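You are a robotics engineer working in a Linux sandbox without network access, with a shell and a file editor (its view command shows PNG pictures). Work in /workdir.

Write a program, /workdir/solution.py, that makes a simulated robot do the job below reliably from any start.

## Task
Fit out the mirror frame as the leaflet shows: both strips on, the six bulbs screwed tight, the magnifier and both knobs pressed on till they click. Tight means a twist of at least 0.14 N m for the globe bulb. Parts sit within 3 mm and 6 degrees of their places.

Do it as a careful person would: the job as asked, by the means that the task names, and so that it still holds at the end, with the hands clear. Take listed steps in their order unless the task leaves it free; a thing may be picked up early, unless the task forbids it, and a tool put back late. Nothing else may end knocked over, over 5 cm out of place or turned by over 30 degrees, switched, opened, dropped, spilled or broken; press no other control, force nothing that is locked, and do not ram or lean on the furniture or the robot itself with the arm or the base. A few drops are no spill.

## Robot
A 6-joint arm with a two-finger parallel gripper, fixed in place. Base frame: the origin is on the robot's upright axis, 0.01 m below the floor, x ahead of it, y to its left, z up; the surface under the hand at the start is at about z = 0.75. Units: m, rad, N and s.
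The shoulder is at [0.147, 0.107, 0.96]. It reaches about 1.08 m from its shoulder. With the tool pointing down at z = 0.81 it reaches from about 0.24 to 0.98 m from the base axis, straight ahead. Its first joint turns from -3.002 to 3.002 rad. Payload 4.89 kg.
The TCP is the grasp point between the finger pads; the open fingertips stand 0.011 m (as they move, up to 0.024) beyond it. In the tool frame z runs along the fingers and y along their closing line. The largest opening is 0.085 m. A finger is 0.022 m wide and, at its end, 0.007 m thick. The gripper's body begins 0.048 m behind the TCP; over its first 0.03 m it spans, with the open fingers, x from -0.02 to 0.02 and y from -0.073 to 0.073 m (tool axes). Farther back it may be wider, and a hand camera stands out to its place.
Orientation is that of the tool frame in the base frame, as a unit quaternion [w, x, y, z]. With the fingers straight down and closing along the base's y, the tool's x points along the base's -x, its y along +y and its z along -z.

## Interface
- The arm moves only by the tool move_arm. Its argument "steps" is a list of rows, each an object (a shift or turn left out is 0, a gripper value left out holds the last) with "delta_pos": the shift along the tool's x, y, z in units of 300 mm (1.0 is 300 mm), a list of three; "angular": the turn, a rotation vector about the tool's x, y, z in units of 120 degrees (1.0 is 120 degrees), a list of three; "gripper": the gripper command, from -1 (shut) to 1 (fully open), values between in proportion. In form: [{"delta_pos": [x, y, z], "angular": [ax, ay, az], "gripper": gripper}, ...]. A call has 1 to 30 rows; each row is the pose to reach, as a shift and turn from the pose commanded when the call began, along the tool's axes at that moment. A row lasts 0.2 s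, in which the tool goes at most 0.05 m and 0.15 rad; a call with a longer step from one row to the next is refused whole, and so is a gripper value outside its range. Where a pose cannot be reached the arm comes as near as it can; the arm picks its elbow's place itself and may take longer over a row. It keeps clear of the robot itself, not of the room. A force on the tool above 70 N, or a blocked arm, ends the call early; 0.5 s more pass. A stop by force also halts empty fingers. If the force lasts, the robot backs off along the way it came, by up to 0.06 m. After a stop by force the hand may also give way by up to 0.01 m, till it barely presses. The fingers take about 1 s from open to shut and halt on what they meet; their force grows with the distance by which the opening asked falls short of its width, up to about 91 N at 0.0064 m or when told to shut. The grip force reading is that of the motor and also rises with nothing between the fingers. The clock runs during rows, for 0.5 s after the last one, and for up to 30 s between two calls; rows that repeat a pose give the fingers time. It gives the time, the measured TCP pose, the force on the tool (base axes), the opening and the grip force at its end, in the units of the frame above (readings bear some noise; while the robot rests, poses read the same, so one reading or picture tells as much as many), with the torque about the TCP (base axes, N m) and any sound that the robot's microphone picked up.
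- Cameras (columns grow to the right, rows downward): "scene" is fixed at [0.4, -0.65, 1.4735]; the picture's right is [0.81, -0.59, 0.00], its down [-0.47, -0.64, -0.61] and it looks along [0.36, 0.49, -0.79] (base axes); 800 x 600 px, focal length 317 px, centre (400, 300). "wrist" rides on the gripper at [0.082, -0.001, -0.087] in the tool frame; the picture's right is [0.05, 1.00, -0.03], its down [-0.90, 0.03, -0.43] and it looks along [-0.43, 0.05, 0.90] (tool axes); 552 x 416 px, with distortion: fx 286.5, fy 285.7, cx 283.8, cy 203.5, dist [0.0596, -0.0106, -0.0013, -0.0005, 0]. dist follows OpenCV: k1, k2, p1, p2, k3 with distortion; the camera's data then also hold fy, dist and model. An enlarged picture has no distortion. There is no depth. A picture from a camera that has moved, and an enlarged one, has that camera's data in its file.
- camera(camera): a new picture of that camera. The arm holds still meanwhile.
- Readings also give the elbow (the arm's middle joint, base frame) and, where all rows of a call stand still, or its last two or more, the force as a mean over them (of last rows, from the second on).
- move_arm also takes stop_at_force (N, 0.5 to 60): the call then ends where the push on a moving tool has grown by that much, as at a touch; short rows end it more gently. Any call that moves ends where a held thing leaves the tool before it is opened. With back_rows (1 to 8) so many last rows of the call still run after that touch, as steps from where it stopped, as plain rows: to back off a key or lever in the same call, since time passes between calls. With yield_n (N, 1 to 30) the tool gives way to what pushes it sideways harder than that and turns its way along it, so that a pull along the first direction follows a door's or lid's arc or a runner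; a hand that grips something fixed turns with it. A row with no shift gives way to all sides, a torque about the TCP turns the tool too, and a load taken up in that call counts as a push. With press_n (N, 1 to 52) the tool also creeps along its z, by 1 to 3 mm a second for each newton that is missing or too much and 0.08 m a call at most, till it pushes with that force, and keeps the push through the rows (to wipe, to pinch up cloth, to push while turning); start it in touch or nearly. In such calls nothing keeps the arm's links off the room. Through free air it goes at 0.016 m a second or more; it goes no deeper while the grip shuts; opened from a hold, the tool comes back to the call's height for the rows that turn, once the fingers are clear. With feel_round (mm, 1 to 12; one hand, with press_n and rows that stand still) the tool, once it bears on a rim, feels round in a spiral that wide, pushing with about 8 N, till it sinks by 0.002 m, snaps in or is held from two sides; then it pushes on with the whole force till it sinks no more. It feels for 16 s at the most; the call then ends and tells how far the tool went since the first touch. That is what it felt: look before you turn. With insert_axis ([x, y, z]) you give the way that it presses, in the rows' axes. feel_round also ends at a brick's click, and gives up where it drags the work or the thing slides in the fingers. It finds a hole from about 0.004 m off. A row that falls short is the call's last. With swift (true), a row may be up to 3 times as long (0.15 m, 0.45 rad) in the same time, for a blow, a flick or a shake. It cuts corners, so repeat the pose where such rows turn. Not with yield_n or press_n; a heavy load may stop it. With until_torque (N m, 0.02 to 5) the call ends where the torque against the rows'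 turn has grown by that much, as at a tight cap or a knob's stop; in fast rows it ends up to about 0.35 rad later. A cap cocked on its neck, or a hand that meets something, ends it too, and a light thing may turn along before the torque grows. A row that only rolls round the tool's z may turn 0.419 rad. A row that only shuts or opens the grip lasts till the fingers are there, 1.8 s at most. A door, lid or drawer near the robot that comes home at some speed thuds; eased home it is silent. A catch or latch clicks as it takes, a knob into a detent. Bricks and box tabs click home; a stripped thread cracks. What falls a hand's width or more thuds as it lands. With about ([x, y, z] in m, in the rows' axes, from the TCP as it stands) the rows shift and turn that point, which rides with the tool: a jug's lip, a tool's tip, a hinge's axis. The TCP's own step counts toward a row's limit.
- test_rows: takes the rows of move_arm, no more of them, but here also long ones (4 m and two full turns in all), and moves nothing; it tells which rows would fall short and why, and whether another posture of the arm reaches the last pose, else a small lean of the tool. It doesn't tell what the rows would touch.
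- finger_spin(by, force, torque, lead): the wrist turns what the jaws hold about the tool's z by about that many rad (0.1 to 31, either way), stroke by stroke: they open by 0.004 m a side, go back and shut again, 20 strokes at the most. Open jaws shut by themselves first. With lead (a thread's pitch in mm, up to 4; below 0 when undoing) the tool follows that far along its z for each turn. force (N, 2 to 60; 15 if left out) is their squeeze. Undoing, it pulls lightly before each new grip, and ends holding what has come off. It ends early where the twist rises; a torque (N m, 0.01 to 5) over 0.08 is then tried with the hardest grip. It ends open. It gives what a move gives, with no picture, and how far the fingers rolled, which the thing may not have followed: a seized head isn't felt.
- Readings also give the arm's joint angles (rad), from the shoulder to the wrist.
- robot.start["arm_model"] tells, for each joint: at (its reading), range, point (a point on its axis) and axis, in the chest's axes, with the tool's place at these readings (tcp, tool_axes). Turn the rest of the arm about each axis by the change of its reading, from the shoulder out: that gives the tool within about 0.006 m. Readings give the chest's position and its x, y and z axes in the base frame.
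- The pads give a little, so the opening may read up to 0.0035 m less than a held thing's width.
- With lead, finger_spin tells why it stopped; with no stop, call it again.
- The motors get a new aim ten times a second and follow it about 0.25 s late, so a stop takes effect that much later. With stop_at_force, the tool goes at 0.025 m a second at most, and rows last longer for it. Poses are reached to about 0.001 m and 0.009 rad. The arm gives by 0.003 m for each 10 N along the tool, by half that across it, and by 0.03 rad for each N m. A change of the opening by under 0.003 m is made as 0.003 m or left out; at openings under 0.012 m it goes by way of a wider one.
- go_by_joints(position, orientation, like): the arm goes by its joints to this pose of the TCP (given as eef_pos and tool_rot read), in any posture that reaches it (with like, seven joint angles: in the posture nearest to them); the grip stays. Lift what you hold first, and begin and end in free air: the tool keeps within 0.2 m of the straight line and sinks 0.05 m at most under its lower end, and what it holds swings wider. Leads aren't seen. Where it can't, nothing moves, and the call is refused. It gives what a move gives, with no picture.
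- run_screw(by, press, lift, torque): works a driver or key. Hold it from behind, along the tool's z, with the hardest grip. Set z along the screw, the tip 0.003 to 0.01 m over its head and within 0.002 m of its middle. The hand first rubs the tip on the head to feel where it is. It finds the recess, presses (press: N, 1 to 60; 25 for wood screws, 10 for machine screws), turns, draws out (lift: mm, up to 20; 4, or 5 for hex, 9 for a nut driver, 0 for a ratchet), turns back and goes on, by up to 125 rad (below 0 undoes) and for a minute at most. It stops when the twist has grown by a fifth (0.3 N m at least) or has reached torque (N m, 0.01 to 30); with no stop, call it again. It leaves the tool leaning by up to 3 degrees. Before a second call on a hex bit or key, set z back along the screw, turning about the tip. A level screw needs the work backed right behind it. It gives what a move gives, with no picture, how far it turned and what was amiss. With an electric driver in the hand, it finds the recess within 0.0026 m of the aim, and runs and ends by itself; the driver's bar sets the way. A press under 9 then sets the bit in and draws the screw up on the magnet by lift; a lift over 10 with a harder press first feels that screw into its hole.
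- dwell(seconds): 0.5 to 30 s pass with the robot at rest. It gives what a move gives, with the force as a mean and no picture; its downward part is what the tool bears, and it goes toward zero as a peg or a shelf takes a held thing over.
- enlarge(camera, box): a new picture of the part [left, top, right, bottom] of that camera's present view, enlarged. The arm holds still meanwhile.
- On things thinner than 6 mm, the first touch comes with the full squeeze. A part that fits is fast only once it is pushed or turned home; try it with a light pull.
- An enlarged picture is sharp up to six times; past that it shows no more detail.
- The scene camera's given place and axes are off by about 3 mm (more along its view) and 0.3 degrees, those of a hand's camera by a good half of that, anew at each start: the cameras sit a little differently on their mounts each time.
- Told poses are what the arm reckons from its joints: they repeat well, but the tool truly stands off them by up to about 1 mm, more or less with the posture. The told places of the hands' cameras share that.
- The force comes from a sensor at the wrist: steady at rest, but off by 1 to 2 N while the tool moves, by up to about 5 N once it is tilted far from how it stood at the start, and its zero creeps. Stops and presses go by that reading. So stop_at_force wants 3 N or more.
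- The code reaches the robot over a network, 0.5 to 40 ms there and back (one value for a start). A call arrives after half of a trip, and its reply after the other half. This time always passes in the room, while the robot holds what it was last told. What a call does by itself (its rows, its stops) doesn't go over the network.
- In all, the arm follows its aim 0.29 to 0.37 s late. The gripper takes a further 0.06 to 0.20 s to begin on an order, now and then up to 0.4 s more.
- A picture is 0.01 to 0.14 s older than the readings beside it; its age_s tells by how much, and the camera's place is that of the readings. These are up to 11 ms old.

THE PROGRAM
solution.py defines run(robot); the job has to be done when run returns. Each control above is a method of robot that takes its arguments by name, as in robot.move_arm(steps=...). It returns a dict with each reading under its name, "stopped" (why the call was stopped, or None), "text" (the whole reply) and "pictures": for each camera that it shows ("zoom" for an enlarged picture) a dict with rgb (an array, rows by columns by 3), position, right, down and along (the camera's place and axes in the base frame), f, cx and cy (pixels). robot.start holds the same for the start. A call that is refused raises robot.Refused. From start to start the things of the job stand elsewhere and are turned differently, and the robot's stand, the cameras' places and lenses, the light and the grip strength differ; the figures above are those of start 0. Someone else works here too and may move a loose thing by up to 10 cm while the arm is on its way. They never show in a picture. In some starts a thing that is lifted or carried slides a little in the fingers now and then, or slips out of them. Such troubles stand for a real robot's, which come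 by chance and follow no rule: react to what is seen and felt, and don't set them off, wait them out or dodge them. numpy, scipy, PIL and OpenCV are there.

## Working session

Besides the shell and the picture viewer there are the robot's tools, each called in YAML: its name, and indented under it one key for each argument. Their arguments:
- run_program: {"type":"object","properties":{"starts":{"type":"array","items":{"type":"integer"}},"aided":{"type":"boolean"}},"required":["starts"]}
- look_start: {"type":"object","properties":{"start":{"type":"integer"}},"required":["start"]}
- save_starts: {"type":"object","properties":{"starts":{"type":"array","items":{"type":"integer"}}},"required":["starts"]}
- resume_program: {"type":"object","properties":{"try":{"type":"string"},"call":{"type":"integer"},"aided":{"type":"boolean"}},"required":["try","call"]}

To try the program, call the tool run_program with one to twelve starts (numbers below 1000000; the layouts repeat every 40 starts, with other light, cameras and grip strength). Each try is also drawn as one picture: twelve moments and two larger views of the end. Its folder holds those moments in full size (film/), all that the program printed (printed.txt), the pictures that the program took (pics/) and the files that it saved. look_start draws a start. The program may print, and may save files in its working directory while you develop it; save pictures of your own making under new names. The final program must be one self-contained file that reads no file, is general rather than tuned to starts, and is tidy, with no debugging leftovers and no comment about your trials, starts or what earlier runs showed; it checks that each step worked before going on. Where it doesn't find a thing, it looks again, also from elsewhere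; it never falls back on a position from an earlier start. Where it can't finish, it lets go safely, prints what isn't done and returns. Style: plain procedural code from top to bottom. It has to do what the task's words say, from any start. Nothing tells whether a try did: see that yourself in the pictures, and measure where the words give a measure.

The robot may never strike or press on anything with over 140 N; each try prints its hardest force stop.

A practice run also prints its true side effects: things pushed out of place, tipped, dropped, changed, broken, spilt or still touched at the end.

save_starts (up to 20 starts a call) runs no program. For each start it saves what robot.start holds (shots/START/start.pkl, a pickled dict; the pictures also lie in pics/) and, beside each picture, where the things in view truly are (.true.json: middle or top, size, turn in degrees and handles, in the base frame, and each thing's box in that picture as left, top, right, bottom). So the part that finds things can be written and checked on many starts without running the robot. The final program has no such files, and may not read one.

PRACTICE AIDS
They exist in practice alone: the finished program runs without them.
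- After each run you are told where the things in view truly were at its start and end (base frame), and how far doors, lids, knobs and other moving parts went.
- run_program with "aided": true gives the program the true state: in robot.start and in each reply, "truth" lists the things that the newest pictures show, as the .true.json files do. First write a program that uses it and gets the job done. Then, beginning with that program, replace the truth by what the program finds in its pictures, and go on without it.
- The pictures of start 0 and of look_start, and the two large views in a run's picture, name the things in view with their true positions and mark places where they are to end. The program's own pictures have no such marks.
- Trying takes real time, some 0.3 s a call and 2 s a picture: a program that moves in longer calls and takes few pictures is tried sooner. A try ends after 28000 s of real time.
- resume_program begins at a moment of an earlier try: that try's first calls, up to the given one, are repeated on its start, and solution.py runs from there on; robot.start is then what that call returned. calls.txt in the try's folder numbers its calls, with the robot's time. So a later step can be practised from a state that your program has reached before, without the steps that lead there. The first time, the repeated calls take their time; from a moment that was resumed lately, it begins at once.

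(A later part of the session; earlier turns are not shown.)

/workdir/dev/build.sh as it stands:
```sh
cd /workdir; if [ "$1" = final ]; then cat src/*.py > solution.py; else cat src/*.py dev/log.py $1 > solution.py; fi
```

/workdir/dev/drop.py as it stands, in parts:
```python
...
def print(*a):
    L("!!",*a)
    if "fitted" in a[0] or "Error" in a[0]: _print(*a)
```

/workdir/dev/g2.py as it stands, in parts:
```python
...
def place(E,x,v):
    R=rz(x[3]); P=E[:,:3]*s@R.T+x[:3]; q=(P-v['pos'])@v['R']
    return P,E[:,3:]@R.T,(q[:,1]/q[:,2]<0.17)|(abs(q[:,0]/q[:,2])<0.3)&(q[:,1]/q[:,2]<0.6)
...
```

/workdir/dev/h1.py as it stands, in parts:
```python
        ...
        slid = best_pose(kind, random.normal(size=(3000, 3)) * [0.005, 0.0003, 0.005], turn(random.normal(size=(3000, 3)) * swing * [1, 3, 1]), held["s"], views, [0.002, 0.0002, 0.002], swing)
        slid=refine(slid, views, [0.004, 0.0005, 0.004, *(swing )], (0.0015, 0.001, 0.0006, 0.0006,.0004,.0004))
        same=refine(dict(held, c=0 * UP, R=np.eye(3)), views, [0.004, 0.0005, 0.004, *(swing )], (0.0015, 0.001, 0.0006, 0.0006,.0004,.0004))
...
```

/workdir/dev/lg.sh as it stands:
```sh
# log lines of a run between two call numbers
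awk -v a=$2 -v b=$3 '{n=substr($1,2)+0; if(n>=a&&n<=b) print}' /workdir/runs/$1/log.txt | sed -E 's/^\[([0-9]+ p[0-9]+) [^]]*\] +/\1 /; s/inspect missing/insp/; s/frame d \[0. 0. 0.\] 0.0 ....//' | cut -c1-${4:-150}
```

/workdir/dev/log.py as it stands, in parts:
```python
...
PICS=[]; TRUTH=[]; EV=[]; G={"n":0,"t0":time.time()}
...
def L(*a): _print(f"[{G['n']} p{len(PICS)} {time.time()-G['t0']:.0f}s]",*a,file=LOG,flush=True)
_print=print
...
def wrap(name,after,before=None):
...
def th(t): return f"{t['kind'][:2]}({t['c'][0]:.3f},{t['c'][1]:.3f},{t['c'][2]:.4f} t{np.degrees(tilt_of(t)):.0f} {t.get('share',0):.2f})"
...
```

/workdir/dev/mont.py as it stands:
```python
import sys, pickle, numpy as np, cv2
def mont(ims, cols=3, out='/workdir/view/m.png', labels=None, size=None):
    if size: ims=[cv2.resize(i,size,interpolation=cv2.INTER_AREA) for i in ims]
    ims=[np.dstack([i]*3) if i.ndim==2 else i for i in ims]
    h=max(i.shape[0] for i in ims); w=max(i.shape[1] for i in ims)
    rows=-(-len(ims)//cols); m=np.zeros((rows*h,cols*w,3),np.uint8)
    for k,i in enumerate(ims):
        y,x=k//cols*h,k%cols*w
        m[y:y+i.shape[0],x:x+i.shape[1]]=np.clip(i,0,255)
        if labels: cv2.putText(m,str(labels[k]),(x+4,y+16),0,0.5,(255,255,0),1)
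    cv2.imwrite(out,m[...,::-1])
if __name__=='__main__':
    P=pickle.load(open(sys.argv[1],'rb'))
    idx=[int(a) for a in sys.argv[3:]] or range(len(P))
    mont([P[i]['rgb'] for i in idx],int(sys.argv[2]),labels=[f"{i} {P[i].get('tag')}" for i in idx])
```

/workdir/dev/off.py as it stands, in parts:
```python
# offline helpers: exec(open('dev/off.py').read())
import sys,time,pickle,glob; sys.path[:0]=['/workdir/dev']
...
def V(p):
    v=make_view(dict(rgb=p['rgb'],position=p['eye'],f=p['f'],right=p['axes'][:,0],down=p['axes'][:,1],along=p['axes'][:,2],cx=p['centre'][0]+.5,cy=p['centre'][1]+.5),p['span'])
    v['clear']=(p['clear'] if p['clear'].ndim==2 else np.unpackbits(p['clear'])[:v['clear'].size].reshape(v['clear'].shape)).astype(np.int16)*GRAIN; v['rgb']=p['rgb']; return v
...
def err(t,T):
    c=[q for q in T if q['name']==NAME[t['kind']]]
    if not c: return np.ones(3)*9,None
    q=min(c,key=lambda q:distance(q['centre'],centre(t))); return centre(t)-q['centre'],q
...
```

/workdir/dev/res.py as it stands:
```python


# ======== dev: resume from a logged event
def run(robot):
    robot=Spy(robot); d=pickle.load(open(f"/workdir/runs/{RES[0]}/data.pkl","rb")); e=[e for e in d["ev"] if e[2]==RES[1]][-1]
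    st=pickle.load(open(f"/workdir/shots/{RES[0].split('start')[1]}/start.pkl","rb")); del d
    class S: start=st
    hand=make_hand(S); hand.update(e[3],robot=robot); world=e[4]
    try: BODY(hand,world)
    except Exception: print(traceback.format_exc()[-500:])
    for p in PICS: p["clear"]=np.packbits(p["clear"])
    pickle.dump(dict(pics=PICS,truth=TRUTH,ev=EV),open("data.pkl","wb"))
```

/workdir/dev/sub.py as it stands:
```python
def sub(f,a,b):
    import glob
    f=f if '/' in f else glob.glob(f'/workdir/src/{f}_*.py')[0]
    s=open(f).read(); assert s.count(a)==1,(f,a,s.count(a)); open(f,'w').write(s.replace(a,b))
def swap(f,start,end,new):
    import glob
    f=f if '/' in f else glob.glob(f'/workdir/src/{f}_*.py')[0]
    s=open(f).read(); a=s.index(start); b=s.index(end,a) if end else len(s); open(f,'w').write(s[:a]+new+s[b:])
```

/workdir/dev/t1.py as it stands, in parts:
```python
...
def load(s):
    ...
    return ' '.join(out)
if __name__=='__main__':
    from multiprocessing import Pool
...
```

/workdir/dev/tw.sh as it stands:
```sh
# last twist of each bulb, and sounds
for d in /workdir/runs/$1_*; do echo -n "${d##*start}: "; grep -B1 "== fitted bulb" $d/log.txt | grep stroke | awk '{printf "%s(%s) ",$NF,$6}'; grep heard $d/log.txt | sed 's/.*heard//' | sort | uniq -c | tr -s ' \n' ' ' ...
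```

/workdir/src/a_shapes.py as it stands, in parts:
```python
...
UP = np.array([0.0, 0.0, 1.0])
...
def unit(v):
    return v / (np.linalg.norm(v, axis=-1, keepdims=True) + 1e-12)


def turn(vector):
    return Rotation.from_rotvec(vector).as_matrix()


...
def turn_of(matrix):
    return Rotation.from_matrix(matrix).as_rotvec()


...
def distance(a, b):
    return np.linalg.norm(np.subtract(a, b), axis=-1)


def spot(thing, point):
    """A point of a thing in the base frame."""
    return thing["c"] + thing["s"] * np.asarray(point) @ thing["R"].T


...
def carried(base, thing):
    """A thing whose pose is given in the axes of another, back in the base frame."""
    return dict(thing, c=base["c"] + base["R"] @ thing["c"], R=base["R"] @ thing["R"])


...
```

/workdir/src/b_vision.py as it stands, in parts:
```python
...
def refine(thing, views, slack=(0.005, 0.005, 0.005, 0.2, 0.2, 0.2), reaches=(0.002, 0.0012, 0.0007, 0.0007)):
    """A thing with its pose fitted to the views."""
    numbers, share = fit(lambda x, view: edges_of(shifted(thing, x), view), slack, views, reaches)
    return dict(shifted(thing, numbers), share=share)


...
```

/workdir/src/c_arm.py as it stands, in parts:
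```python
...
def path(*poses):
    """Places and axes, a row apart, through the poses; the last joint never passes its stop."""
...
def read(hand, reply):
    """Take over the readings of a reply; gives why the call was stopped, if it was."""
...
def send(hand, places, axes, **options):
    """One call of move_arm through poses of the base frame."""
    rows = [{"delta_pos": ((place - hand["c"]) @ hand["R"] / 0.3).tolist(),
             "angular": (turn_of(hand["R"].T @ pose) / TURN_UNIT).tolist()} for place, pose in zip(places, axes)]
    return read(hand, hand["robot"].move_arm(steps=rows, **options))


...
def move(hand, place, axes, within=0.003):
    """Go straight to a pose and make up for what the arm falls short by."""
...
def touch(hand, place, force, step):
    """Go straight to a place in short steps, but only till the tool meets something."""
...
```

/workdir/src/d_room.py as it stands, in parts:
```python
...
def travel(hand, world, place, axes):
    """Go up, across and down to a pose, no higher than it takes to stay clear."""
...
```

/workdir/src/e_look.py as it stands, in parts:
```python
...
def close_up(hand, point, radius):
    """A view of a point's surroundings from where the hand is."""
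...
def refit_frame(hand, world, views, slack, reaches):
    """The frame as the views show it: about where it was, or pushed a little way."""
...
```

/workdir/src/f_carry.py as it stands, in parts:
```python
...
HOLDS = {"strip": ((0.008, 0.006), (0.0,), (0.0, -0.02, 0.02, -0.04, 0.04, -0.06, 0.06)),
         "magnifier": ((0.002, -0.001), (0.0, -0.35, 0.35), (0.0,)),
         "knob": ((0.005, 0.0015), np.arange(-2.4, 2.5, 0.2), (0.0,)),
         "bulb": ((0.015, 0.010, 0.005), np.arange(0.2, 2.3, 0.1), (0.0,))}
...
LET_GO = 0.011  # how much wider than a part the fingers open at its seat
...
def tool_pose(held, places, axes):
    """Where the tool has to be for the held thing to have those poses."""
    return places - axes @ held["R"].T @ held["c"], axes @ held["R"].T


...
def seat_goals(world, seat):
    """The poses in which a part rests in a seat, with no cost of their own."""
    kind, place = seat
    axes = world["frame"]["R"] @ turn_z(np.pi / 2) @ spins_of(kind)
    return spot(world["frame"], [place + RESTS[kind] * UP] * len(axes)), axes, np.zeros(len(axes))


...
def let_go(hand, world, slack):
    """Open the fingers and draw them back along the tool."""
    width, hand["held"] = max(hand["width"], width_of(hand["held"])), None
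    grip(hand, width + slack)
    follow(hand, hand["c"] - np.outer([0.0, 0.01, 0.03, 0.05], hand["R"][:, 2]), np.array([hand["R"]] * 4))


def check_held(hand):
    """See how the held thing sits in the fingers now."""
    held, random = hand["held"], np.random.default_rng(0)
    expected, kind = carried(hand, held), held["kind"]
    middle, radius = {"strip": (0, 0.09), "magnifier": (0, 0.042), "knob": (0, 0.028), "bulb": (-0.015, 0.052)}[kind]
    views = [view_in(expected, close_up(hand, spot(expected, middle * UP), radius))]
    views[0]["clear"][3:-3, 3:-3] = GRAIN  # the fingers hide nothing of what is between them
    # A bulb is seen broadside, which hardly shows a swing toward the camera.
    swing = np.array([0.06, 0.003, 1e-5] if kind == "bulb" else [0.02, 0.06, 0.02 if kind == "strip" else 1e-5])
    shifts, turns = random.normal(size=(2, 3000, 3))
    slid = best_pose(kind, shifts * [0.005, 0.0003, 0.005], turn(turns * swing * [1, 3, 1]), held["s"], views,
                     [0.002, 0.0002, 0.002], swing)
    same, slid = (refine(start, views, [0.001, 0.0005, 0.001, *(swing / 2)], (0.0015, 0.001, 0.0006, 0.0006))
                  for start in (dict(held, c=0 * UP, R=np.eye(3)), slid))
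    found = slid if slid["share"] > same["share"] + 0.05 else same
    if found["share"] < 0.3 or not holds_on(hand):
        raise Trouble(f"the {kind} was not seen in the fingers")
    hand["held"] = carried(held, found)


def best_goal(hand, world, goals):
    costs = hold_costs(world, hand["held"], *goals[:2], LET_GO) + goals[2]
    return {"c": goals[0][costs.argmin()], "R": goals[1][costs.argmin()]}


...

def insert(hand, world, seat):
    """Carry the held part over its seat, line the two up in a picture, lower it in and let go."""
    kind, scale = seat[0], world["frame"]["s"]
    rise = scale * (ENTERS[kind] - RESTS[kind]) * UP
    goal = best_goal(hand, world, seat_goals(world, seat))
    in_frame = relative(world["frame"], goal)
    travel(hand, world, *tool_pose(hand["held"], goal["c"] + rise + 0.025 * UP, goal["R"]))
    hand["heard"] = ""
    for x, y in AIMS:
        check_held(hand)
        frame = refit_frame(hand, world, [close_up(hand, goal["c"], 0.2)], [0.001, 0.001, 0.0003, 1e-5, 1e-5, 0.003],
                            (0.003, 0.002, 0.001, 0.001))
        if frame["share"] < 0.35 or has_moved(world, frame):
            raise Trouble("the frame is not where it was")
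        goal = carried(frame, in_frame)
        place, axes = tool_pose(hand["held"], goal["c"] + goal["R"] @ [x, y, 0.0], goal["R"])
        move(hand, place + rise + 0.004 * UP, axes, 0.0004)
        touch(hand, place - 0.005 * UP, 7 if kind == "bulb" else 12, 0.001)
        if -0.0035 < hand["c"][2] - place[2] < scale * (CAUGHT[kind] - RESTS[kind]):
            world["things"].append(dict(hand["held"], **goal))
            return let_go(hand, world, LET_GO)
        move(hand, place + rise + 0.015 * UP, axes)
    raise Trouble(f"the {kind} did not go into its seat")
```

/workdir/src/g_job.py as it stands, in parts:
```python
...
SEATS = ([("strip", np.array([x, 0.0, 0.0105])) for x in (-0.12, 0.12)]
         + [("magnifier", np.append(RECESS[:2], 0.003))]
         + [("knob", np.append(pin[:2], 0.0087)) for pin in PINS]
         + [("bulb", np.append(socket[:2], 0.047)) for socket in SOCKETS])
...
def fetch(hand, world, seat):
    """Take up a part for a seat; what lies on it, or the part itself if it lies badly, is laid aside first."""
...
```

```bash
cd /workdir && cat dev/res.py > dev/x4.py; cat >> dev/x4.py <<'E'
RES=("022_start8",292); SEAT=SEATS[7]
def true(hand):
    b=carried(hand,hand["held"]); close_up(hand,spot(b,-.03*UP),.06); PICS.pop()
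    q=min([q for q in G["truth"] if "globe" in q["name"]],key=lambda q:distance(q["centre"],b["c"]))
    return q["centre"]-spot(G["world"]["frame"],SEAT[1]-.015*UP),q["tilt"]
def BODY(hand,world):
    G["world"]=world; read(hand,hand["robot"].start)
    still=lambda n,**k: send(hand,[hand["c"]]*n,[hand["R"]]*n,insert_axis=(-UP@hand["R"]).tolist(),**k)
    still(10,press_n=6,yield_n=1.5); _print("first",hand["c"]*1000); world["things"].append(dict(carried(hand,hand["held"]),fitted=True)); let_go(hand,world,LET_GO)
    HOLDS["bulb"]=((.015,),(1.0,),(0.,)); fetch(hand,world,SEAT); goal=best_goal(hand,world,seat_goals(world,SEAT))
    top,A=tool_pose(hand["held"],goal["c"]+.022*UP,goal["R"]); travel(hand,world,top+.02*UP,A)
    ex=goal["R"][:,0]; ey=np.cross(UP,ex); M=np.array([ex,ey,UP])
    def wig():
        a=np.linspace(0,2*np.pi,13)
        send(hand,hand["c"]+np.outer(.0025*np.sin(a),ex),[hand["R"]]*13,press_n=6,insert_axis=(-UP@hand["R"]).tolist())
    S=dict(press=lambda:still(10,press_n=6),yld=lambda:still(10,press_n=6,yield_n=1.5),wig=wig)
    for off,tl in((0,0),(2,0),(-2,0),(0,6),(0,-6)):
      for name in S:
        move(hand,top,A,.0004); F0=M@G["r"]["ft_force"]; world["frame"]=refit_frame(hand,world,[close_up(hand,hand["c"]-.03*UP,.2)],[0.003, 0.003, 0.0003, 1e-5, 1e-5, 0.01],(0.003, 0.002, 0.001, 0.001)); PICS.pop(); d,t0=true(hand); home=hand["c"]-d
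        Q=turn(np.radians(tl)*ey); arm=hand["c"]-spot(carried(hand,hand["held"]),-.05*UP)
        p=home+off*ex/1000+Q@arm-arm; move(hand,p+.022*UP,Q@A,.0004); touch(hand,p+.002*UP,7,.001); z1=hand["c"]-p
        S[name](); F=M@G["r"]["ft_force"]; z2=hand["c"]-p; rot=np.degrees(np.linalg.norm(turn_of((Q@A).T@hand["R"]))); d,t=true(hand)
        _print(off,tl,name,f"t0 {t0} stop {z1[2]*1000:.1f}",M@z2*1000,F0 if name=="press" else "",F,f"rot {rot:.1f} true",M@d*1000,t)
        move(hand,hand["c"]+.016*UP,hand["R"]); top=home+.026*UP
E
sh dev/build.sh dev/x4.py
```

```text
(no output)
```

resume_program:
  try: "022_start8"
  call: 296
  aided: true

```text
start 8: the program ran to its end; ended at 734 s after 184 calls; force stops 0; side effects: glam bulb1 is still touched; picture: runs/026_start8/film.png
truly, at the start (base frame, m): mirror frame middle [0.664, 0.239, 0.76], turned 3.0 degrees; socket strip middle [0.657, 0.454, 0.752], turned 84.0 degrees; socket strip middle [0.665, 0.005, 0.752], turned -86.0 degrees; globe bulb middle [0.618, 0.664, 0.761], turned 16.0 degrees; globe bulb middle [0.619, 0.528, 0.765], turned -155.0 degrees; globe bulb middle [0.748, 0.6, 0.789], turned -10.0 degrees; dimmer knob middle [0.54, 0.528, 0.756], turned 146.0 degrees; globe bulb middle [0.529, -0.107, 0.763], turned -115.0 degrees; globe bulb middle [0.541, -0.245, 0.759], turned -107.0 degrees; globe bulb middle [0.855, -0.166, 0.759], turned 70.0 degrees; dimmer knob middle [0.525, -0.006, 0.756], turned 162.0 degrees; magnifier middle [0.705, -0.065, 0.756], turned 109.0 degrees; bulb board middle [0.655, 0.536, 0.754], turned -97.0 degrees
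truly, at the end (base frame, m): mirror frame middle [0.657, 0.239, 0.76], turned 4.0 degrees; socket strip middle [0.783, 0.249, 0.774], turned 4.0 degrees; socket strip middle [0.532, 0.229, 0.774], turned -176.0 degrees; globe bulb middle [0.618, 0.664, 0.761], turned 16.0 degrees; globe bulb middle [0.526, 0.312, 0.824], turned -102.0 degrees; globe bulb middle [0.538, 0.148, 0.81], turned 124.0 degrees; dimmer knob middle [0.727, 0.152, 0.777], turned -132.0 degrees; globe bulb middle [0.855, -0.166, 0.759], turned 70.0 degrees; dimmer knob middle [0.601, 0.142, 0.777], turned -145.0 degrees; magnifier middle [0.664, 0.147, 0.771], turned 160.0 degrees; bulb board middle [0.655, 0.536, 0.754], turned -97.0 degrees; bulb board middle [0.665, -0.057, 0.754], turned -83.0 degrees
first [545.2 154.4 838.2]
0 0 press t0 1 stop 8.9 [0.2 0.3 8.9] [-0.6  2.2 -0.6] [0.2 2.2 5.8] rot 0.3 true [-0.   0.   8.9] 0
0 0 yld t0 1 stop 9.3 [ 0.4 -0.1  9.3]  [-0.3  2.2  5.8] rot 0.3 true [-0.1  0.4  8.9] 0
0 0 wig t0 1 stop 8.8 [-0.1  0.5  8.8]  [1.7 0.6 5.5] rot 0.4 true [0.4 0.  8.9] 0
2 0 press t0 1 stop 9.2 [-0.7 -0.1  9.2] [-0.4  2.3 -0.7] [-0.4  2.5  5.3] rot 0.4 true [ 1.1 -0.3  9.1] 0
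2 0 yld t0 0 stop 9.5 [-0.4  0.1  9.4]  [0.  2.4 5.8] rot 0.3 true [ 1.3 -0.1  9.1] 0
2 0 wig t0 1 stop 9.1 [0.1 0.2 9. ]  [-0.7  1.6  6.7] rot 0.3 true [2.  0.  8.9] 0
-2 0 press t0 1 stop 9.1 [-0.2 -0.5  9.1] [-0.2  2.2 -0.3] [-0.5  2.5  7.3] rot 0.4 true [-1.5 -0.3  8.9] 0
-2 0 yld t0 1 stop 9.6 [ 0.4 -0.1  9.5]  [0.4 2.4 5.9] rot 0.3 true [-1.3 -0.3  9. ] 0
-2 0 wig t0 1 stop 8.9 [-0.5 -0.2  8.9]  [0.2 2.1 5.4] rot 0.1 true [-2.5  0.2  9. ] 0
0 6 press t0 1 stop 9.1 [-0.7 -0.4  9.1] [-0.1  2.6 -0.3] [-2.1  4.3  5.4] rot 0.2 true [ 1.5 -0.   9.1] 0
0 6 yld t0 5 stop 13.2 [-0.7  0.1 10.3]  [-0.4  2.3  5.3] rot 0.1 true [ 1.7  0.1 10. ] 5
0 6 wig t0 2 stop 9.9 [-1.6 -0.4  8.9]  [-4.1  2.1  6.4] rot 0.2 true [0.5 0.  9. ] 0
0 -6 press t0 5 stop 11.7 [-0.8  0.1 11.6] [-0.5  2.8 -0.2] [-0.1  2.2  6. ] rot 0.5 true [-4.6 -0.3 11.9] 10
0 -6 yld t0 4 stop 12.4 [-0.5 -0.  12.4]  [-0.1  2.7  5.7] rot 0.5 true [-4.7 -0.5 12. ] 9
0 -6 wig t0 3 stop 11.4 [-0.6 -0.3  7. ]  [0.1 2.2 6. ] rot 0.6 true [-2.6 -0.6  9. ] 0
```

```bash
cd /workdir && export OMP_NUM_THREADS=1 OPENBLAS_NUM_THREADS=1 && cat > /tmp/p.py <<'E'
exec(open('dev/sub.py').read())
sub('f','def insert(','''def rock_in(hand, axes):
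    """Rock a bulb under a light push till it sinks no farther, so that its cap doesn't stay cocked in the socket."""
    phase = np.linspace(0, 2 * np.pi, 15)
    sway = np.outer(0.0025 * np.sin(phase), axes[:, 0]) + np.outer(0.0008 * np.sin(2 * phase), axes[:, 1])
    for _ in range(3):
        height = hand["c"][2]
        send(hand, hand["c"] + sway, [hand["R"]] * len(sway), press_n=6, insert_axis=(-UP @ hand["R"]).tolist())
        if hand["c"][2] > height - 0.0008:
            return


def insert(''')
sub('f','''        if -0.0035 < hand["c"][2] - place[2] < scale''','''        if kind == "bulb" and -0.0035 < hand["c"][2] - place[2] < rise[2] - 0.001:
            rock_in(hand, goal["R"])
        if -0.0035 < hand["c"][2] - place[2] < scale''')
E
python3 /tmp/p.py
cat > dev/k9.py <<'E'
exec(open('dev/off.py').read())
out=[]
for f in sorted(glob.glob('runs/01[46]_*/data.pkl')+glob.glob('runs/02[12]_*/data.pkl')):
    d=pickle.load(open(f,'rb'))
    for e in d['ev']:
        if e[0]=='check_held' and e[3]['held']['kind']=='bulb': out.append((f[5:-9],e[2],d['pics'][e[1]]))
    del d
pickle.dump(out,open('dev/heldbulbs.pkl','wb')); print(len(out))
E
python3 dev/k9.py; cat > dev/k10.py <<'E'
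exec(open('dev/off.py').read())
import re
D=pickle.load(open('dev/heldbulbs.pkl','rb')); src=open('src/f_carry.py').read(); src=src[src.index('def check_held'):src.index('def best_goal')]
def trial(name,code,slide):
    exec(code,globals()); E=[]; rnd=np.random.default_rng(1)
    for r,c,p in D:
        global close_up
        close_up=lambda *a:V(p); h=dict(p['hand']); g=unit(-UP@h['R']+rnd.normal(size=3)*[.4,0,.4])*[1,0,1]
        h['held']=dict(h['held'],c=h['held']['c']-slide*g)
        try: check_held(h)
        except Trouble: E.append([9,9,9,0]); continue
        b=carried(h,h['held']); E.append([*err(b,p['truth'])[0]@b['R']*1000,h['held']['share']])
    E=np.array(E); print(name,slide,'mean',E.mean(0),'sd',E.std(0),'worst x',np.sort(abs(E[:,0]))[-4:],'z',np.sort(abs(E[:,2]))[-2:],'share',E[:,3].min().round(2),flush=True)
if __name__=='__main__':
  k=int(sys.argv[1]); code=[src,src.replace('[0.001, 0.0005, 0.001,','[0.004, 0.0005, 0.004,'),src.replace('[0.001, 0.0005, 0.001,','[0.004, 0.0005, 0.004,').replace('(0.0015, 0.001, 0.0006','(0.002, 0.0015, 0.0015, 0.001, 0.0006')][k]
  for s in(0,.004): trial(k,code,s)
E
nproc; for k in 0 1 2; do python3 dev/k10.py $k & done; wait
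```

```text
133
1
0 0 mean [ 0.675 -0.048  0.311  0.691] sd [1.069 0.479 0.594 0.059] worst x [2.872 3.229 4.221 4.404] z [1.661 1.888] share 0.45
1 0 mean [ 0.784 -0.034  0.317  0.705] sd [0.746 0.484 0.548 0.044] worst x [2.213 2.222 2.545 4.326] z [1.522 1.642] share 0.55
2 0 mean [ 0.722 -0.037  0.343  0.707] sd [0.711 0.49  0.55  0.042] worst x [2.014 2.126 2.152 2.224] z [1.644 2.038] share 0.55
0 0.004 mean [ 1.766 -0.011  0.148  0.668] sd [1.369 0.512 0.932 0.07 ] worst x [4.33  7.414 7.691 9.928] z [3.169 5.502] share 0.44
1 0.004 mean [ 1.104 -0.018  0.251  0.704] sd [1.164 0.517 0.788 0.05 ] worst x [4.479 5.762 6.637 7.843] z [2.61  5.539] share 0.54
2 0.004 mean [ 1.005 -0.027  0.303  0.704] sd [1.041 0.502 0.772 0.046] worst x [2.494 2.625 6.646 7.787] z [2.084 5.463] share 0.56
```

```bash
cd /workdir && export OMP_NUM_THREADS=1 OPENBLAS_NUM_THREADS=1 && grep -c rock_in src/f_carry.py && cat > /tmp/p.py <<'E'
exec(open('dev/sub.py').read())
swap('f','    same, slid = (refine','    found = slid if','''    slack, reaches = [0.004, 0.0005, 0.004, *(swing / 2)], (0.002, 0.0015, 0.0015, 0.001, 0.0006, 0.0006)
    same, slid = (refine(start, views, slack, reaches) for start in (dict(held, c=0 * UP, R=np.eye(3)), slid))
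''')
E
cp src/f_carry.py /tmp/f_old.py; python3 /tmp/p.py; sed -n '/^def check_held/,/^def best_goal/p' src/f_carry.py
sed -i "s/ and e\[3\]\['held'\]\['kind'\]=='bulb'/ and e[3]['held']['kind']!='bulb'/; s/heldbulbs/heldother/" dev/k9.py; python3 dev/k9.py
cat > dev/k11.py <<'E'
import sys; s=open('dev/k10.py').read(); exec(s[:s.index("if __name__")].replace("@b['R']*1000","@(b['R'] if b['R'][2,2]>.9 else np.eye(3))*1000"))
old=open('/tmp/f_old.py').read(); old=old[old.index('def check_held'):old.index('def best_goal')]
O=pickle.load(open('dev/heldother.pkl','rb'))
for kind in('strip','magnifier','knob'):
    D=[x for x in O if x[2]['hand']['held']['kind']==kind]
    for n,c in(('old',old),('new',src)):
        for s in(0,.004): trial(kind[:3]+' '+n,c,s)
E
python3 dev/k11.py | sed -E 's/([0-9]\.[0-9]{2})[0-9]/\1/g; s/ +/ /g'
```

```text
2
def check_held(hand):
    """See how the held thing sits in the fingers now."""
    held, random = hand["held"], np.random.default_rng(0)
    expected, kind = carried(hand, held), held["kind"]
    middle, radius = {"strip": (0, 0.09), "magnifier": (0, 0.042), "knob": (0, 0.028), "bulb": (-0.015, 0.052)}[kind]
    views = [view_in(expected, close_up(hand, spot(expected, middle * UP), radius))]
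    views[0]["clear"][3:-3, 3:-3] = GRAIN  # the fingers hide nothing of what is between them
    # A bulb is seen broadside, which hardly shows a swing toward the camera.
    swing = np.array([0.06, 0.003, 1e-5] if kind == "bulb" else [0.02, 0.06, 0.02 if kind == "strip" else 1e-5])
    shifts, turns = random.normal(size=(2, 3000, 3))
    slid = best_pose(kind, shifts * [0.005, 0.0003, 0.005], turn(turns * swing * [1, 3, 1]), held["s"], views,
                     [0.002, 0.0002, 0.002], swing)
    slack, reaches = [0.004, 0.0005, 0.004, *(swing / 2)], (0.002, 0.0015, 0.0015, 0.001, 0.0006, 0.0006)
    same, slid = (refine(start, views, slack, reaches) for start in (dict(held, c=0 * UP, R=np.eye(3)), slid))
    found = slid if slid["share"] > same["share"] + 0.05 else same
    if found["share"] < 0.3 or not holds_on(hand):
        raise Trouble(f"the {kind} was not seen in the fingers")
    hand["held"] = carried(held, found)


def best_goal(hand, world, goals):
102
str old 0 mean [-0.15 0.05 -0.80 0.78] sd [0.56 0.47 0.50 0.03] worst x [1.30 1.32 1.40 1.40] z [1.40 2.34] share 0.7
str old 0.00 mean [-0.05 0.04 -0.78 0.78] sd [0.52 0.56 0.69 0.02] worst x [0.84 0.85 0.99 1.25] z [2.45 2.51] share 0.71
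str new 0 mean [-0.12 0.05 -0.82 0.79] sd [0.51 0.49 0.56 0.03 ] worst x [0.94 1.06 1.29 1.30] z [1.74 2.38] share 0.73
str new 0.00 mean [-0.01 0.05 -0.70 0.77] sd [0.53 0.52 0.71 0.03] worst x [0.89 1.01 1.07 1.30] z [2.37 2.39] share 0.71
mag old 0 mean [ 0.22 0.15 -0.65 0.78] sd [0.63 0.51 0.69 0.04 ] worst x [0.94 1.04 1.36 1.41] z [1.76 2.06] share 0.68
mag old 0.00 mean [ 1.02 0.11 -1.55 0.67] sd [0.97 0.56 1.86 0.08] worst x [2.08 2.18 2.30 2.35 ] z [3.53 3.99] share 0.47
mag new 0 mean [ 0.24 0.16 -0.67 0.78] sd [0.51 0.51 0.62 0.04 ] worst x [0.77 0.82 0.93 1.00] z [1.49 1.58] share 0.67
mag new 0.00 mean [ 0.65 0.11 -1.25 0.74] sd [0.51 0.57 0.62 0.07] worst x [1.03 1.09 1.29 1.38] z [2.05 2.91] share 0.57
kno old 0 mean [ 0.15 -0.04 -0.12 0.80] sd [0.60 0.55 0.65 0.03] worst x [0.78 0.79 0.96 2.96] z [1.13 2.91] share 0.72
kno old 0.00 mean [ 1.15 -0.05 -1.25 0.75] sd [0.90 0.60 1.29 0.05] worst x [2.26 2.47 2.58 3.70] z [3.21 3.45] share 0.61
kno new 0 mean [ 0.28 -0.04 -0.28 0.81 ] sd [0.46 0.55 0.51 0.02] worst x [1.10 1.15 1.22 1.24] z [1.37 1.40] share 0.76
kno new 0.00 mean [ 0.33 -0.06 -0.34 0.8 ] sd [0.48 0.57 0.55 0.04 ] worst x [0.99 1.27 1.29 1.37] z [1.37 1.51 ] share 0.64
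```

```bash
cd /workdir && cat >> dev/log.py <<'E'
wrap("rock_in",lambda r,b,h,a:L("  rocked",(h["c"]-b)*1000,"F",G["r"]["ft_force"],G["r"]["stopped"]),lambda h,a:h["c"])
wrap("push_free",lambda r,b,h,w,t:print("pushed",th(t)))
E
sh dev/build.sh; awk 'length>120{print FILENAME":"FNR}' src/*.py; cd /tmp && python3 -c "
import sys; sys.path.insert(0,'/workdir'); import solution"
```

```text
(no output)
```

run_program:
  starts: [8,48,41,49,53,55]
  aided: true

```text
start 8: the program ran to its end; ended at 1664 s after 1115 calls; force stops 0; side effects: none; picture: runs/027_start8/film.png
truly, at the start (base frame, m): mirror frame middle [0.664, 0.239, 0.76], turned 3.0 degrees; socket strip middle [0.657, 0.454, 0.752], turned 84.0 degrees; socket strip middle [0.665, 0.005, 0.752], turned -86.0 degrees; globe bulb middle [0.618, 0.664, 0.761], turned 16.0 degrees; globe bulb middle [0.619, 0.528, 0.765], turned -155.0 degrees; globe bulb middle [0.748, 0.6, 0.789], turned -10.0 degrees; dimmer knob middle [0.54, 0.528, 0.756], turned 146.0 degrees; globe bulb middle [0.529, -0.107, 0.763], turned -115.0 degrees; globe bulb middle [0.541, -0.245, 0.759], turned -107.0 degrees; globe bulb middle [0.855, -0.166, 0.759], turned 70.0 degrees; dimmer knob middle [0.525, -0.006, 0.756], turned 162.0 degrees; magnifier middle [0.705, -0.065, 0.756], turned 109.0 degrees; bulb board middle [0.655, 0.536, 0.754], turned -97.0 degrees
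truly, at the end (base frame, m): mirror frame middle [0.668, 0.245, 0.76], turned 3.0 degrees; socket strip middle [0.795, 0.252, 0.774], turned 3.0 degrees; socket strip middle [0.542, 0.239, 0.774], turned -177.0 degrees; globe bulb middle [0.79, 0.334, 0.801], turned -149.0 degrees; globe bulb middle [0.542, 0.239, 0.801], turned 156.0 degrees; globe bulb middle [0.546, 0.157, 0.801], turned 169.0 degrees; dimmer knob middle [0.736, 0.156, 0.777], turned 173.0 degrees; globe bulb middle [0.795, 0.252, 0.801], turned 146.0 degrees; globe bulb middle [0.538, 0.321, 0.801], turned -24.0 degrees; globe bulb middle [0.799, 0.17, 0.801], turned 155.0 degrees; dimmer knob middle [0.61, 0.149, 0.777], turned -88.0 degrees; magnifier middle [0.673, 0.153, 0.771], turned 175.0 degrees; mirror leaflet middle [0.994, 0.23, 0.873], turned -88.0 degrees; bulb board middle [0.655, 0.536, 0.754], turned -97.0 degrees
173 Setback: the arm was stopped: stopped in row 7: the held thing left the tool; the commanded pose is now the measured one.
206 Setback: the fingers missed the magnifier.
990 pushed bu(0.606,0.674,0.7642 t79 0.81)
1115 The mirror is fitted out.
real 3675s

start 48: the program ran to its end; ended at 1418 s after 967 calls; force stops 0; side effects: none; picture: runs/027_start48/film.png
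truly, at the start (base frame, m): mirror frame middle [0.664, 0.239, 0.76], turned 3.0 degrees; socket strip middle [0.657, 0.454, 0.752], turned 84.0 degrees; socket strip middle [0.665, 0.006, 0.752], turned -86.0 degrees; globe bulb middle [0.623, 0.666, 0.761], turned 34.0 degrees; globe bulb middle [0.616, 0.527, 0.765], turned -154.0 degrees; globe bulb middle [0.748, 0.6, 0.789], turned -10.0 degrees; dimmer knob middle [0.539, 0.528, 0.756], turned 146.0 degrees; globe bulb middle [0.525, -0.11, 0.763], turned -113.0 degrees; globe bulb middle [0.55, -0.275, 0.759], turned 137.0 degrees; globe bulb middle [0.854, -0.164, 0.759], turned 72.0 degrees; dimmer knob middle [0.525, -0.006, 0.756], turned 162.0 degrees; magnifier middle [0.705, -0.064, 0.756], turned 109.0 degrees; bulb board middle [0.654, 0.536, 0.754], turned -97.0 degrees
truly, at the end (base frame, m): mirror frame middle [0.664, 0.239, 0.76], turned 3.0 degrees; socket strip middle [0.791, 0.245, 0.774], turned 3.0 degrees; socket strip middle [0.538, 0.233, 0.774], turned -177.0 degrees; globe bulb middle [0.787, 0.327, 0.801], turned 4.0 degrees; globe bulb middle [0.538, 0.233, 0.801], turned 62.0 degrees; globe bulb middle [0.542, 0.151, 0.801], turned 106.0 degrees; dimmer knob middle [0.732, 0.149, 0.777], turned -75.0 degrees; globe bulb middle [0.79, 0.245, 0.801], turned 1.0 degrees; globe bulb middle [0.534, 0.315, 0.801], turned -120.0 degrees; globe bulb middle [0.794, 0.162, 0.801], turned 7.0 degrees; dimmer knob middle [0.605, 0.143, 0.777], turned 50.0 degrees; magnifier middle [0.669, 0.146, 0.771], turned 7.0 degrees; mirror leaflet middle [0.994, 0.23, 0.873], turned -88.0 degrees; bulb board middle [0.654, 0.536, 0.754], turned -97.0 degrees
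967 The mirror is fitted out.
real 2755s

start 41: the program ran to its end; ended at 1476 s after 986 calls; force stops 0; side effects: none; picture: runs/027_start41/film.png
truly, at the start (base frame, m): mirror frame middle [0.636, 0.102, 0.757], turned -171.0 degrees; socket strip middle [0.571, 0.357, 0.75], turned 65.0 degrees; socket strip middle [0.508, -0.113, 0.75], turned 86.0 degrees; globe bulb middle [0.569, 0.511, 0.783], turned 128.0 degrees; globe bulb middle [0.681, 0.531, 0.755], turned 123.0 degrees; globe bulb middle [0.691, 0.401, 0.762], turned 105.0 degrees; dimmer knob middle [0.798, 0.402, 0.747], turned -31.0 degrees; globe bulb middle [0.611, -0.327, 0.756], turned 10.0 degrees; globe bulb middle [0.518, -0.313, 0.756], turned -70.0 degrees; globe bulb middle [0.745, -0.197, 0.755], turned 53.0 degrees; dimmer knob middle [0.489, -0.164, 0.753], turned -150.0 degrees; magnifier middle [0.452, -0.199, 0.751], turned -5.0 degrees; bulb board middle [0.595, -0.164, 0.751], turned -93.0 degrees; mirror leaflet middle [0.943, 0.034, 0.872], turned -90.0 degrees
truly, at the end (base frame, m): mirror frame middle [0.641, 0.103, 0.757], turned -171.0 degrees; socket strip middle [0.756, 0.121, 0.769], turned -171.0 degrees; socket strip middle [0.525, 0.084, 0.769], turned -171.0 degrees; globe bulb middle [0.744, 0.196, 0.795], turned -150.0 degrees; globe bulb middle [0.513, 0.16, 0.795], turned -97.0 degrees; globe bulb middle [0.537, 0.01, 0.795], turned 58.0 degrees; dimmer knob middle [0.57, 0.178, 0.773], turned -178.0 degrees; globe bulb middle [0.768, 0.046, 0.795], turned 101.0 degrees; globe bulb middle [0.756, 0.121, 0.795], turned 166.0 degrees; globe bulb middle [0.525, 0.085, 0.795], turned 83.0 degrees; dimmer knob middle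 [0.685, 0.196, 0.773], turned -31.0 degrees; magnifier middle [0.627, 0.187, 0.767], turned -178.0 degrees; bulb board middle [0.595, -0.164, 0.751], turned -93.0 degrees
986 The mirror is fitted out.
real 3190s

start 49: the program ran to its end; ended at 1404 s after 959 calls; force stops 0; side effects: none; picture: runs/027_start49/film.png
truly, at the start (base frame, m): mirror frame middle [0.638, 0.216, 0.752], turned -89.0 degrees; socket strip middle [0.638, 0.462, 0.745], turned 108.0 degrees; socket strip middle [0.556, 0.001, 0.745], turned 79.0 degrees; globe bulb middle [0.506, 0.519, 0.757], turned -175.0 degrees; globe bulb middle [0.593, 0.606, 0.781], turned -95.0 degrees; globe bulb middle [0.689, 0.574, 0.757], turned -40.0 degrees; dimmer knob middle [0.587, 0.519, 0.748], turned 6.0 degrees; globe bulb middle [0.505, -0.099, 0.764], turned 90.0 degrees; globe bulb middle [0.563, -0.144, 0.781], turned 157.0 degrees; globe bulb middle [0.646, -0.147, 0.781], turned -79.0 degrees; dimmer knob middle [0.746, -0.127, 0.742], turned -110.0 degrees; magnifier middle [0.599, -0.087, 0.748], turned 160.0 degrees; bulb board middle [0.565, -0.069, 0.746], turned -92.0 degrees
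truly, at the end (base frame, m): mirror frame middle [0.638, 0.214, 0.752], turned -89.0 degrees; socket strip middle [0.64, 0.089, 0.766], turned 91.0 degrees; socket strip middle [0.636, 0.34, 0.766], turned 91.0 degrees; globe bulb middle [0.559, 0.087, 0.793], turned 32.0 degrees; globe bulb middle [0.555, 0.338, 0.793], turned 104.0 degrees; globe bulb middle [0.722, 0.09, 0.793], turned 18.0 degrees; dimmer knob middle [0.545, 0.275, 0.769], turned -129.0 degrees; globe bulb middle [0.64, 0.089, 0.793], turned -147.0 degrees; globe bulb middle [0.636, 0.339, 0.793], turned 56.0 degrees; globe bulb middle [0.717, 0.341, 0.793], turned 179.0 degrees; dimmer knob middle [0.547, 0.15, 0.769], turned 156.0 degrees; magnifier middle [0.546, 0.212, 0.763], turned 7.0 degrees; soap dispenser middle [0.849, -0.05, 0.816], turned 100.0 degrees; mirror leaflet middle [0.955, 0.243, 0.866], turned -108.0 degrees; bulb board middle [0.565, -0.069, 0.746], turned -92.0 degrees; micellar water bottle middle [0.863, -0.205, 0.801], turned -146.0 degrees
959 The mirror is fitted out.
real 3191s

start 53: the program ran to its end; ended at 1539 s after 1017 calls; force stops 0; side effects: none; picture: runs/027_start53/film.png
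truly, at the start (base frame, m): mirror frame middle [0.508, 0.301, 0.751], turned 177.0 degrees; socket strip middle [0.438, 0.518, 0.744], turned -110.0 degrees; socket strip middle [0.478, 0.061, 0.744], turned 113.0 degrees; globe bulb middle [0.362, 0.65, 0.756], turned 169.0 degrees; globe bulb middle [0.497, 0.631, 0.756], turned 36.0 degrees; globe bulb middle [0.574, 0.592, 0.757], turned -97.0 degrees; dimmer knob middle [0.598, 0.736, 0.741], turned 108.0 degrees; globe bulb middle [0.492, -0.034, 0.757], turned 7.0 degrees; globe bulb middle [0.717, -0.066, 0.751], turned 50.0 degrees; globe bulb middle [0.614, -0.052, 0.78], turned -155.0 degrees; dimmer knob middle [0.625, 0.042, 0.747], turned 94.0 degrees; magnifier middle [0.555, -0.013, 0.747], turned 161.0 degrees; bulb board middle [0.512, -0.004, 0.745], turned -73.0 degrees
truly, at the end (base frame, m): mirror frame middle [0.513, 0.298, 0.751], turned 177.0 degrees; socket strip middle [0.639, 0.292, 0.765], turned 177.0 degrees; socket strip middle [0.388, 0.305, 0.765], turned -4.0 degrees; globe bulb middle [0.393, 0.387, 0.793], turned 111.0 degrees; globe bulb middle [0.383, 0.224, 0.793], turned 154.0 degrees; globe bulb middle [0.639, 0.291, 0.793], turned 155.0 degrees; dimmer knob middle [0.456, 0.394, 0.768], turned -19.0 degrees; globe bulb middle [0.388, 0.305, 0.793], turned 76.0 degrees; globe bulb middle [0.634, 0.209, 0.793], turned 57.0 degrees; globe bulb middle [0.644, 0.373, 0.793], turned 162.0 degrees; dimmer knob middle [0.582, 0.387, 0.768], turned 129.0 degrees; magnifier middle [0.519, 0.39, 0.762], turned -142.0 degrees; bulb board middle [0.512, -0.004, 0.745], turned -73.0 degrees
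1017 The mirror is fitted out.
real 3238s

start 55: the simulator could not run this start; take another
```

```bash
cd /workdir; sh dev/tw.sh 027; grep -h rocked runs/027_*/log.txt | sed -E 's/.*rocked \[ *[^ ]+ +[^ ]+ +([^] ]+) *\] F .*\] /\1 /; s/ None//' | tr '\n' ' '; echo; grep -h "inspect" runs/02[127]_*/log.txt | grep -v "\[0. 0. 0.\]" | sed -E 's/.*frame d \[[^]]*\] [-0-9.]+ (0\...).*/\1/' | sort -n | head -5 | tr '\n' ' '; echo; grep -h "  frame d" runs/02[127]_*/log.txt | awk '{print $NF}' | sort -n | head -6 | tr '\n' ' '; echo; grep -h -A1 "inserted" runs/02[127]_*/log.txt | grep -oE "(st|ma|kn|bu)\([^)]*\)" | sed -E 's/\(.* / /; s/\)//' | sort | awk '{if(c[$1]++<3) printf "%s %s, ",$1,$2}'; echo; sh dev/lg.sh 027_start8 165 235 120 | grep -E "pick|Setback|insp"
```

```text
41: 40(1.57) 47(2.38) 35(2.18) 32(1.18) 48(1.43) 62(2.26)  3 snap 
48: 55(2.43) 33(2.09) 41(1.44) 49(2.30) 59(2.11) 32(2.00)  3 snap 
49: 30(0.58) 32(1.95) 55(1.87) 36(2.02) 35(1.95) 41(1.81)  3 snap 
53: 55(2.37) 62(2.42) 52(2.54) 40(1.28) 46(2.30) 61(1.86)  3 snap 
8: 31(0.51) 39(0.77) 26(1.14) 37(1.30) 18(0.97) 38(1.64)  3 snap 
0. -1.7 -0.1 0.1 0.2 0. -0.1 -3.4 0. -2.7 0. -1.2 0. 0. 0. -0.1 0. -0.1 -0.1 -0.1 -0.2 -0.4 0. 0.1 0. 0. 0.1 -0.1 -0.3 -0.1 
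0.78 0.82 0.83 0.84 0.84 
0.45 0.48 0.50 0.54 0.58 0.59 
bu 0.66, bu 0.67, bu 0.67, kn 0.66, kn 0.67, kn 0.67, ma 0.66, ma 0.66, ma 0.67, st 0.68, st 0.70, st 0.72, 
165 p87 insp 0  ma(0.705,-0.064,0.7553 t0 0.77)[ 0.   0.1 -0.3]
165 p87 pick ma(0.705,-0.064,0.7553 t0 0.77) cost 2.3 slack 0.02 lean 0 slant -0 [ 0.  0. 18.]
173 p88 !! Setback: the arm was stopped: stopped in row 7: the held thing left the tool; the commanded pose is now the m
183 p91 insp 0  ma(0.705,-0.062,0.7567 t3 0.63)[  0.5   1.7 -10.9]
190 p94 insp 0 frame d [-0.  -0.   0.1] -0.5 0.87
197 p97 insp 0  ma(0.705,-0.062,0.7560 t1 0.82)[-0.2  0.1 -0.6]
197 p97 pick ma(0.705,-0.062,0.7560 t1 0.82) cost 2.3 slack 0.02 lean 1 slant -0 [ 0.  0. 18.]
206 p98 !! Setback: the fingers missed the magnifier.
216 p101 insp 0 frame d [ 0.  -0.   0.2] 1.2 0.88
223 p104 insp 0 
223 p104 pick ma(0.729,0.021,0.7561 t0 0.74) cost 2.3 slack 0.02 lean 0 slant -0 [ 0.  0. 18.]
230 p105 picked w -0.3 F 25.0
```

```bash
cd /workdir && sh dev/build.sh final && wc solution.py && python3 - <<'E'
import ast,re
s=open('/workdir/solution.py').read(); t=ast.parse(s)
names=[n.name for n in t.body if isinstance(n,(ast.FunctionDef,ast.ClassDef))]+[x.id for n in t.body if isinstance(n,ast.Assign) for g in n.targets for x in ast.walk(g) if isinstance(x,ast.Name)]
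print('unused',[n for n in names if len(re.findall(r'\b'+n+r'\b',s))<2]); print('dup',{n for n in names if names.count(n)>1})
import builtins
for f in [n for n in t.body if isinstance(n,ast.FunctionDef)]:
    st={x.id for x in ast.walk(f) if isinstance(x,ast.Name) and isinstance(x.ctx,ast.Store)}|{a.arg for a in ast.walk(f) if isinstance(a,ast.arg)}|{x.name for x in ast.walk(f) if isinstance(x,(ast.FunctionDef,ast.ExceptHandler)) and x is not f}
    ld={x.id for x in ast.walk(f) if isinstance(x,ast.Name) and isinstance(x.ctx,ast.Load)}
    a=st-ld-{'_'}; b=ld-st-set(names)-set(dir(builtins))-{'np','cv2','itertools','Rotation'}; c=st&set(names)
    if a or b or c: print(f.name,'unused',a,'undefined',b,'shadows',c)
print(re.findall(r'truth|open\(|pickle|start \d',s))
E
```

```text
 1420  9538 72450 solution.py
unused ['run']
dup set()
nearest_edges unused set() undefined set() shadows {'pick'}
ring_seeds unused {'total'} undefined set() shadows set()
let_go unused {'world'} undefined set() shadows set()
[]
```

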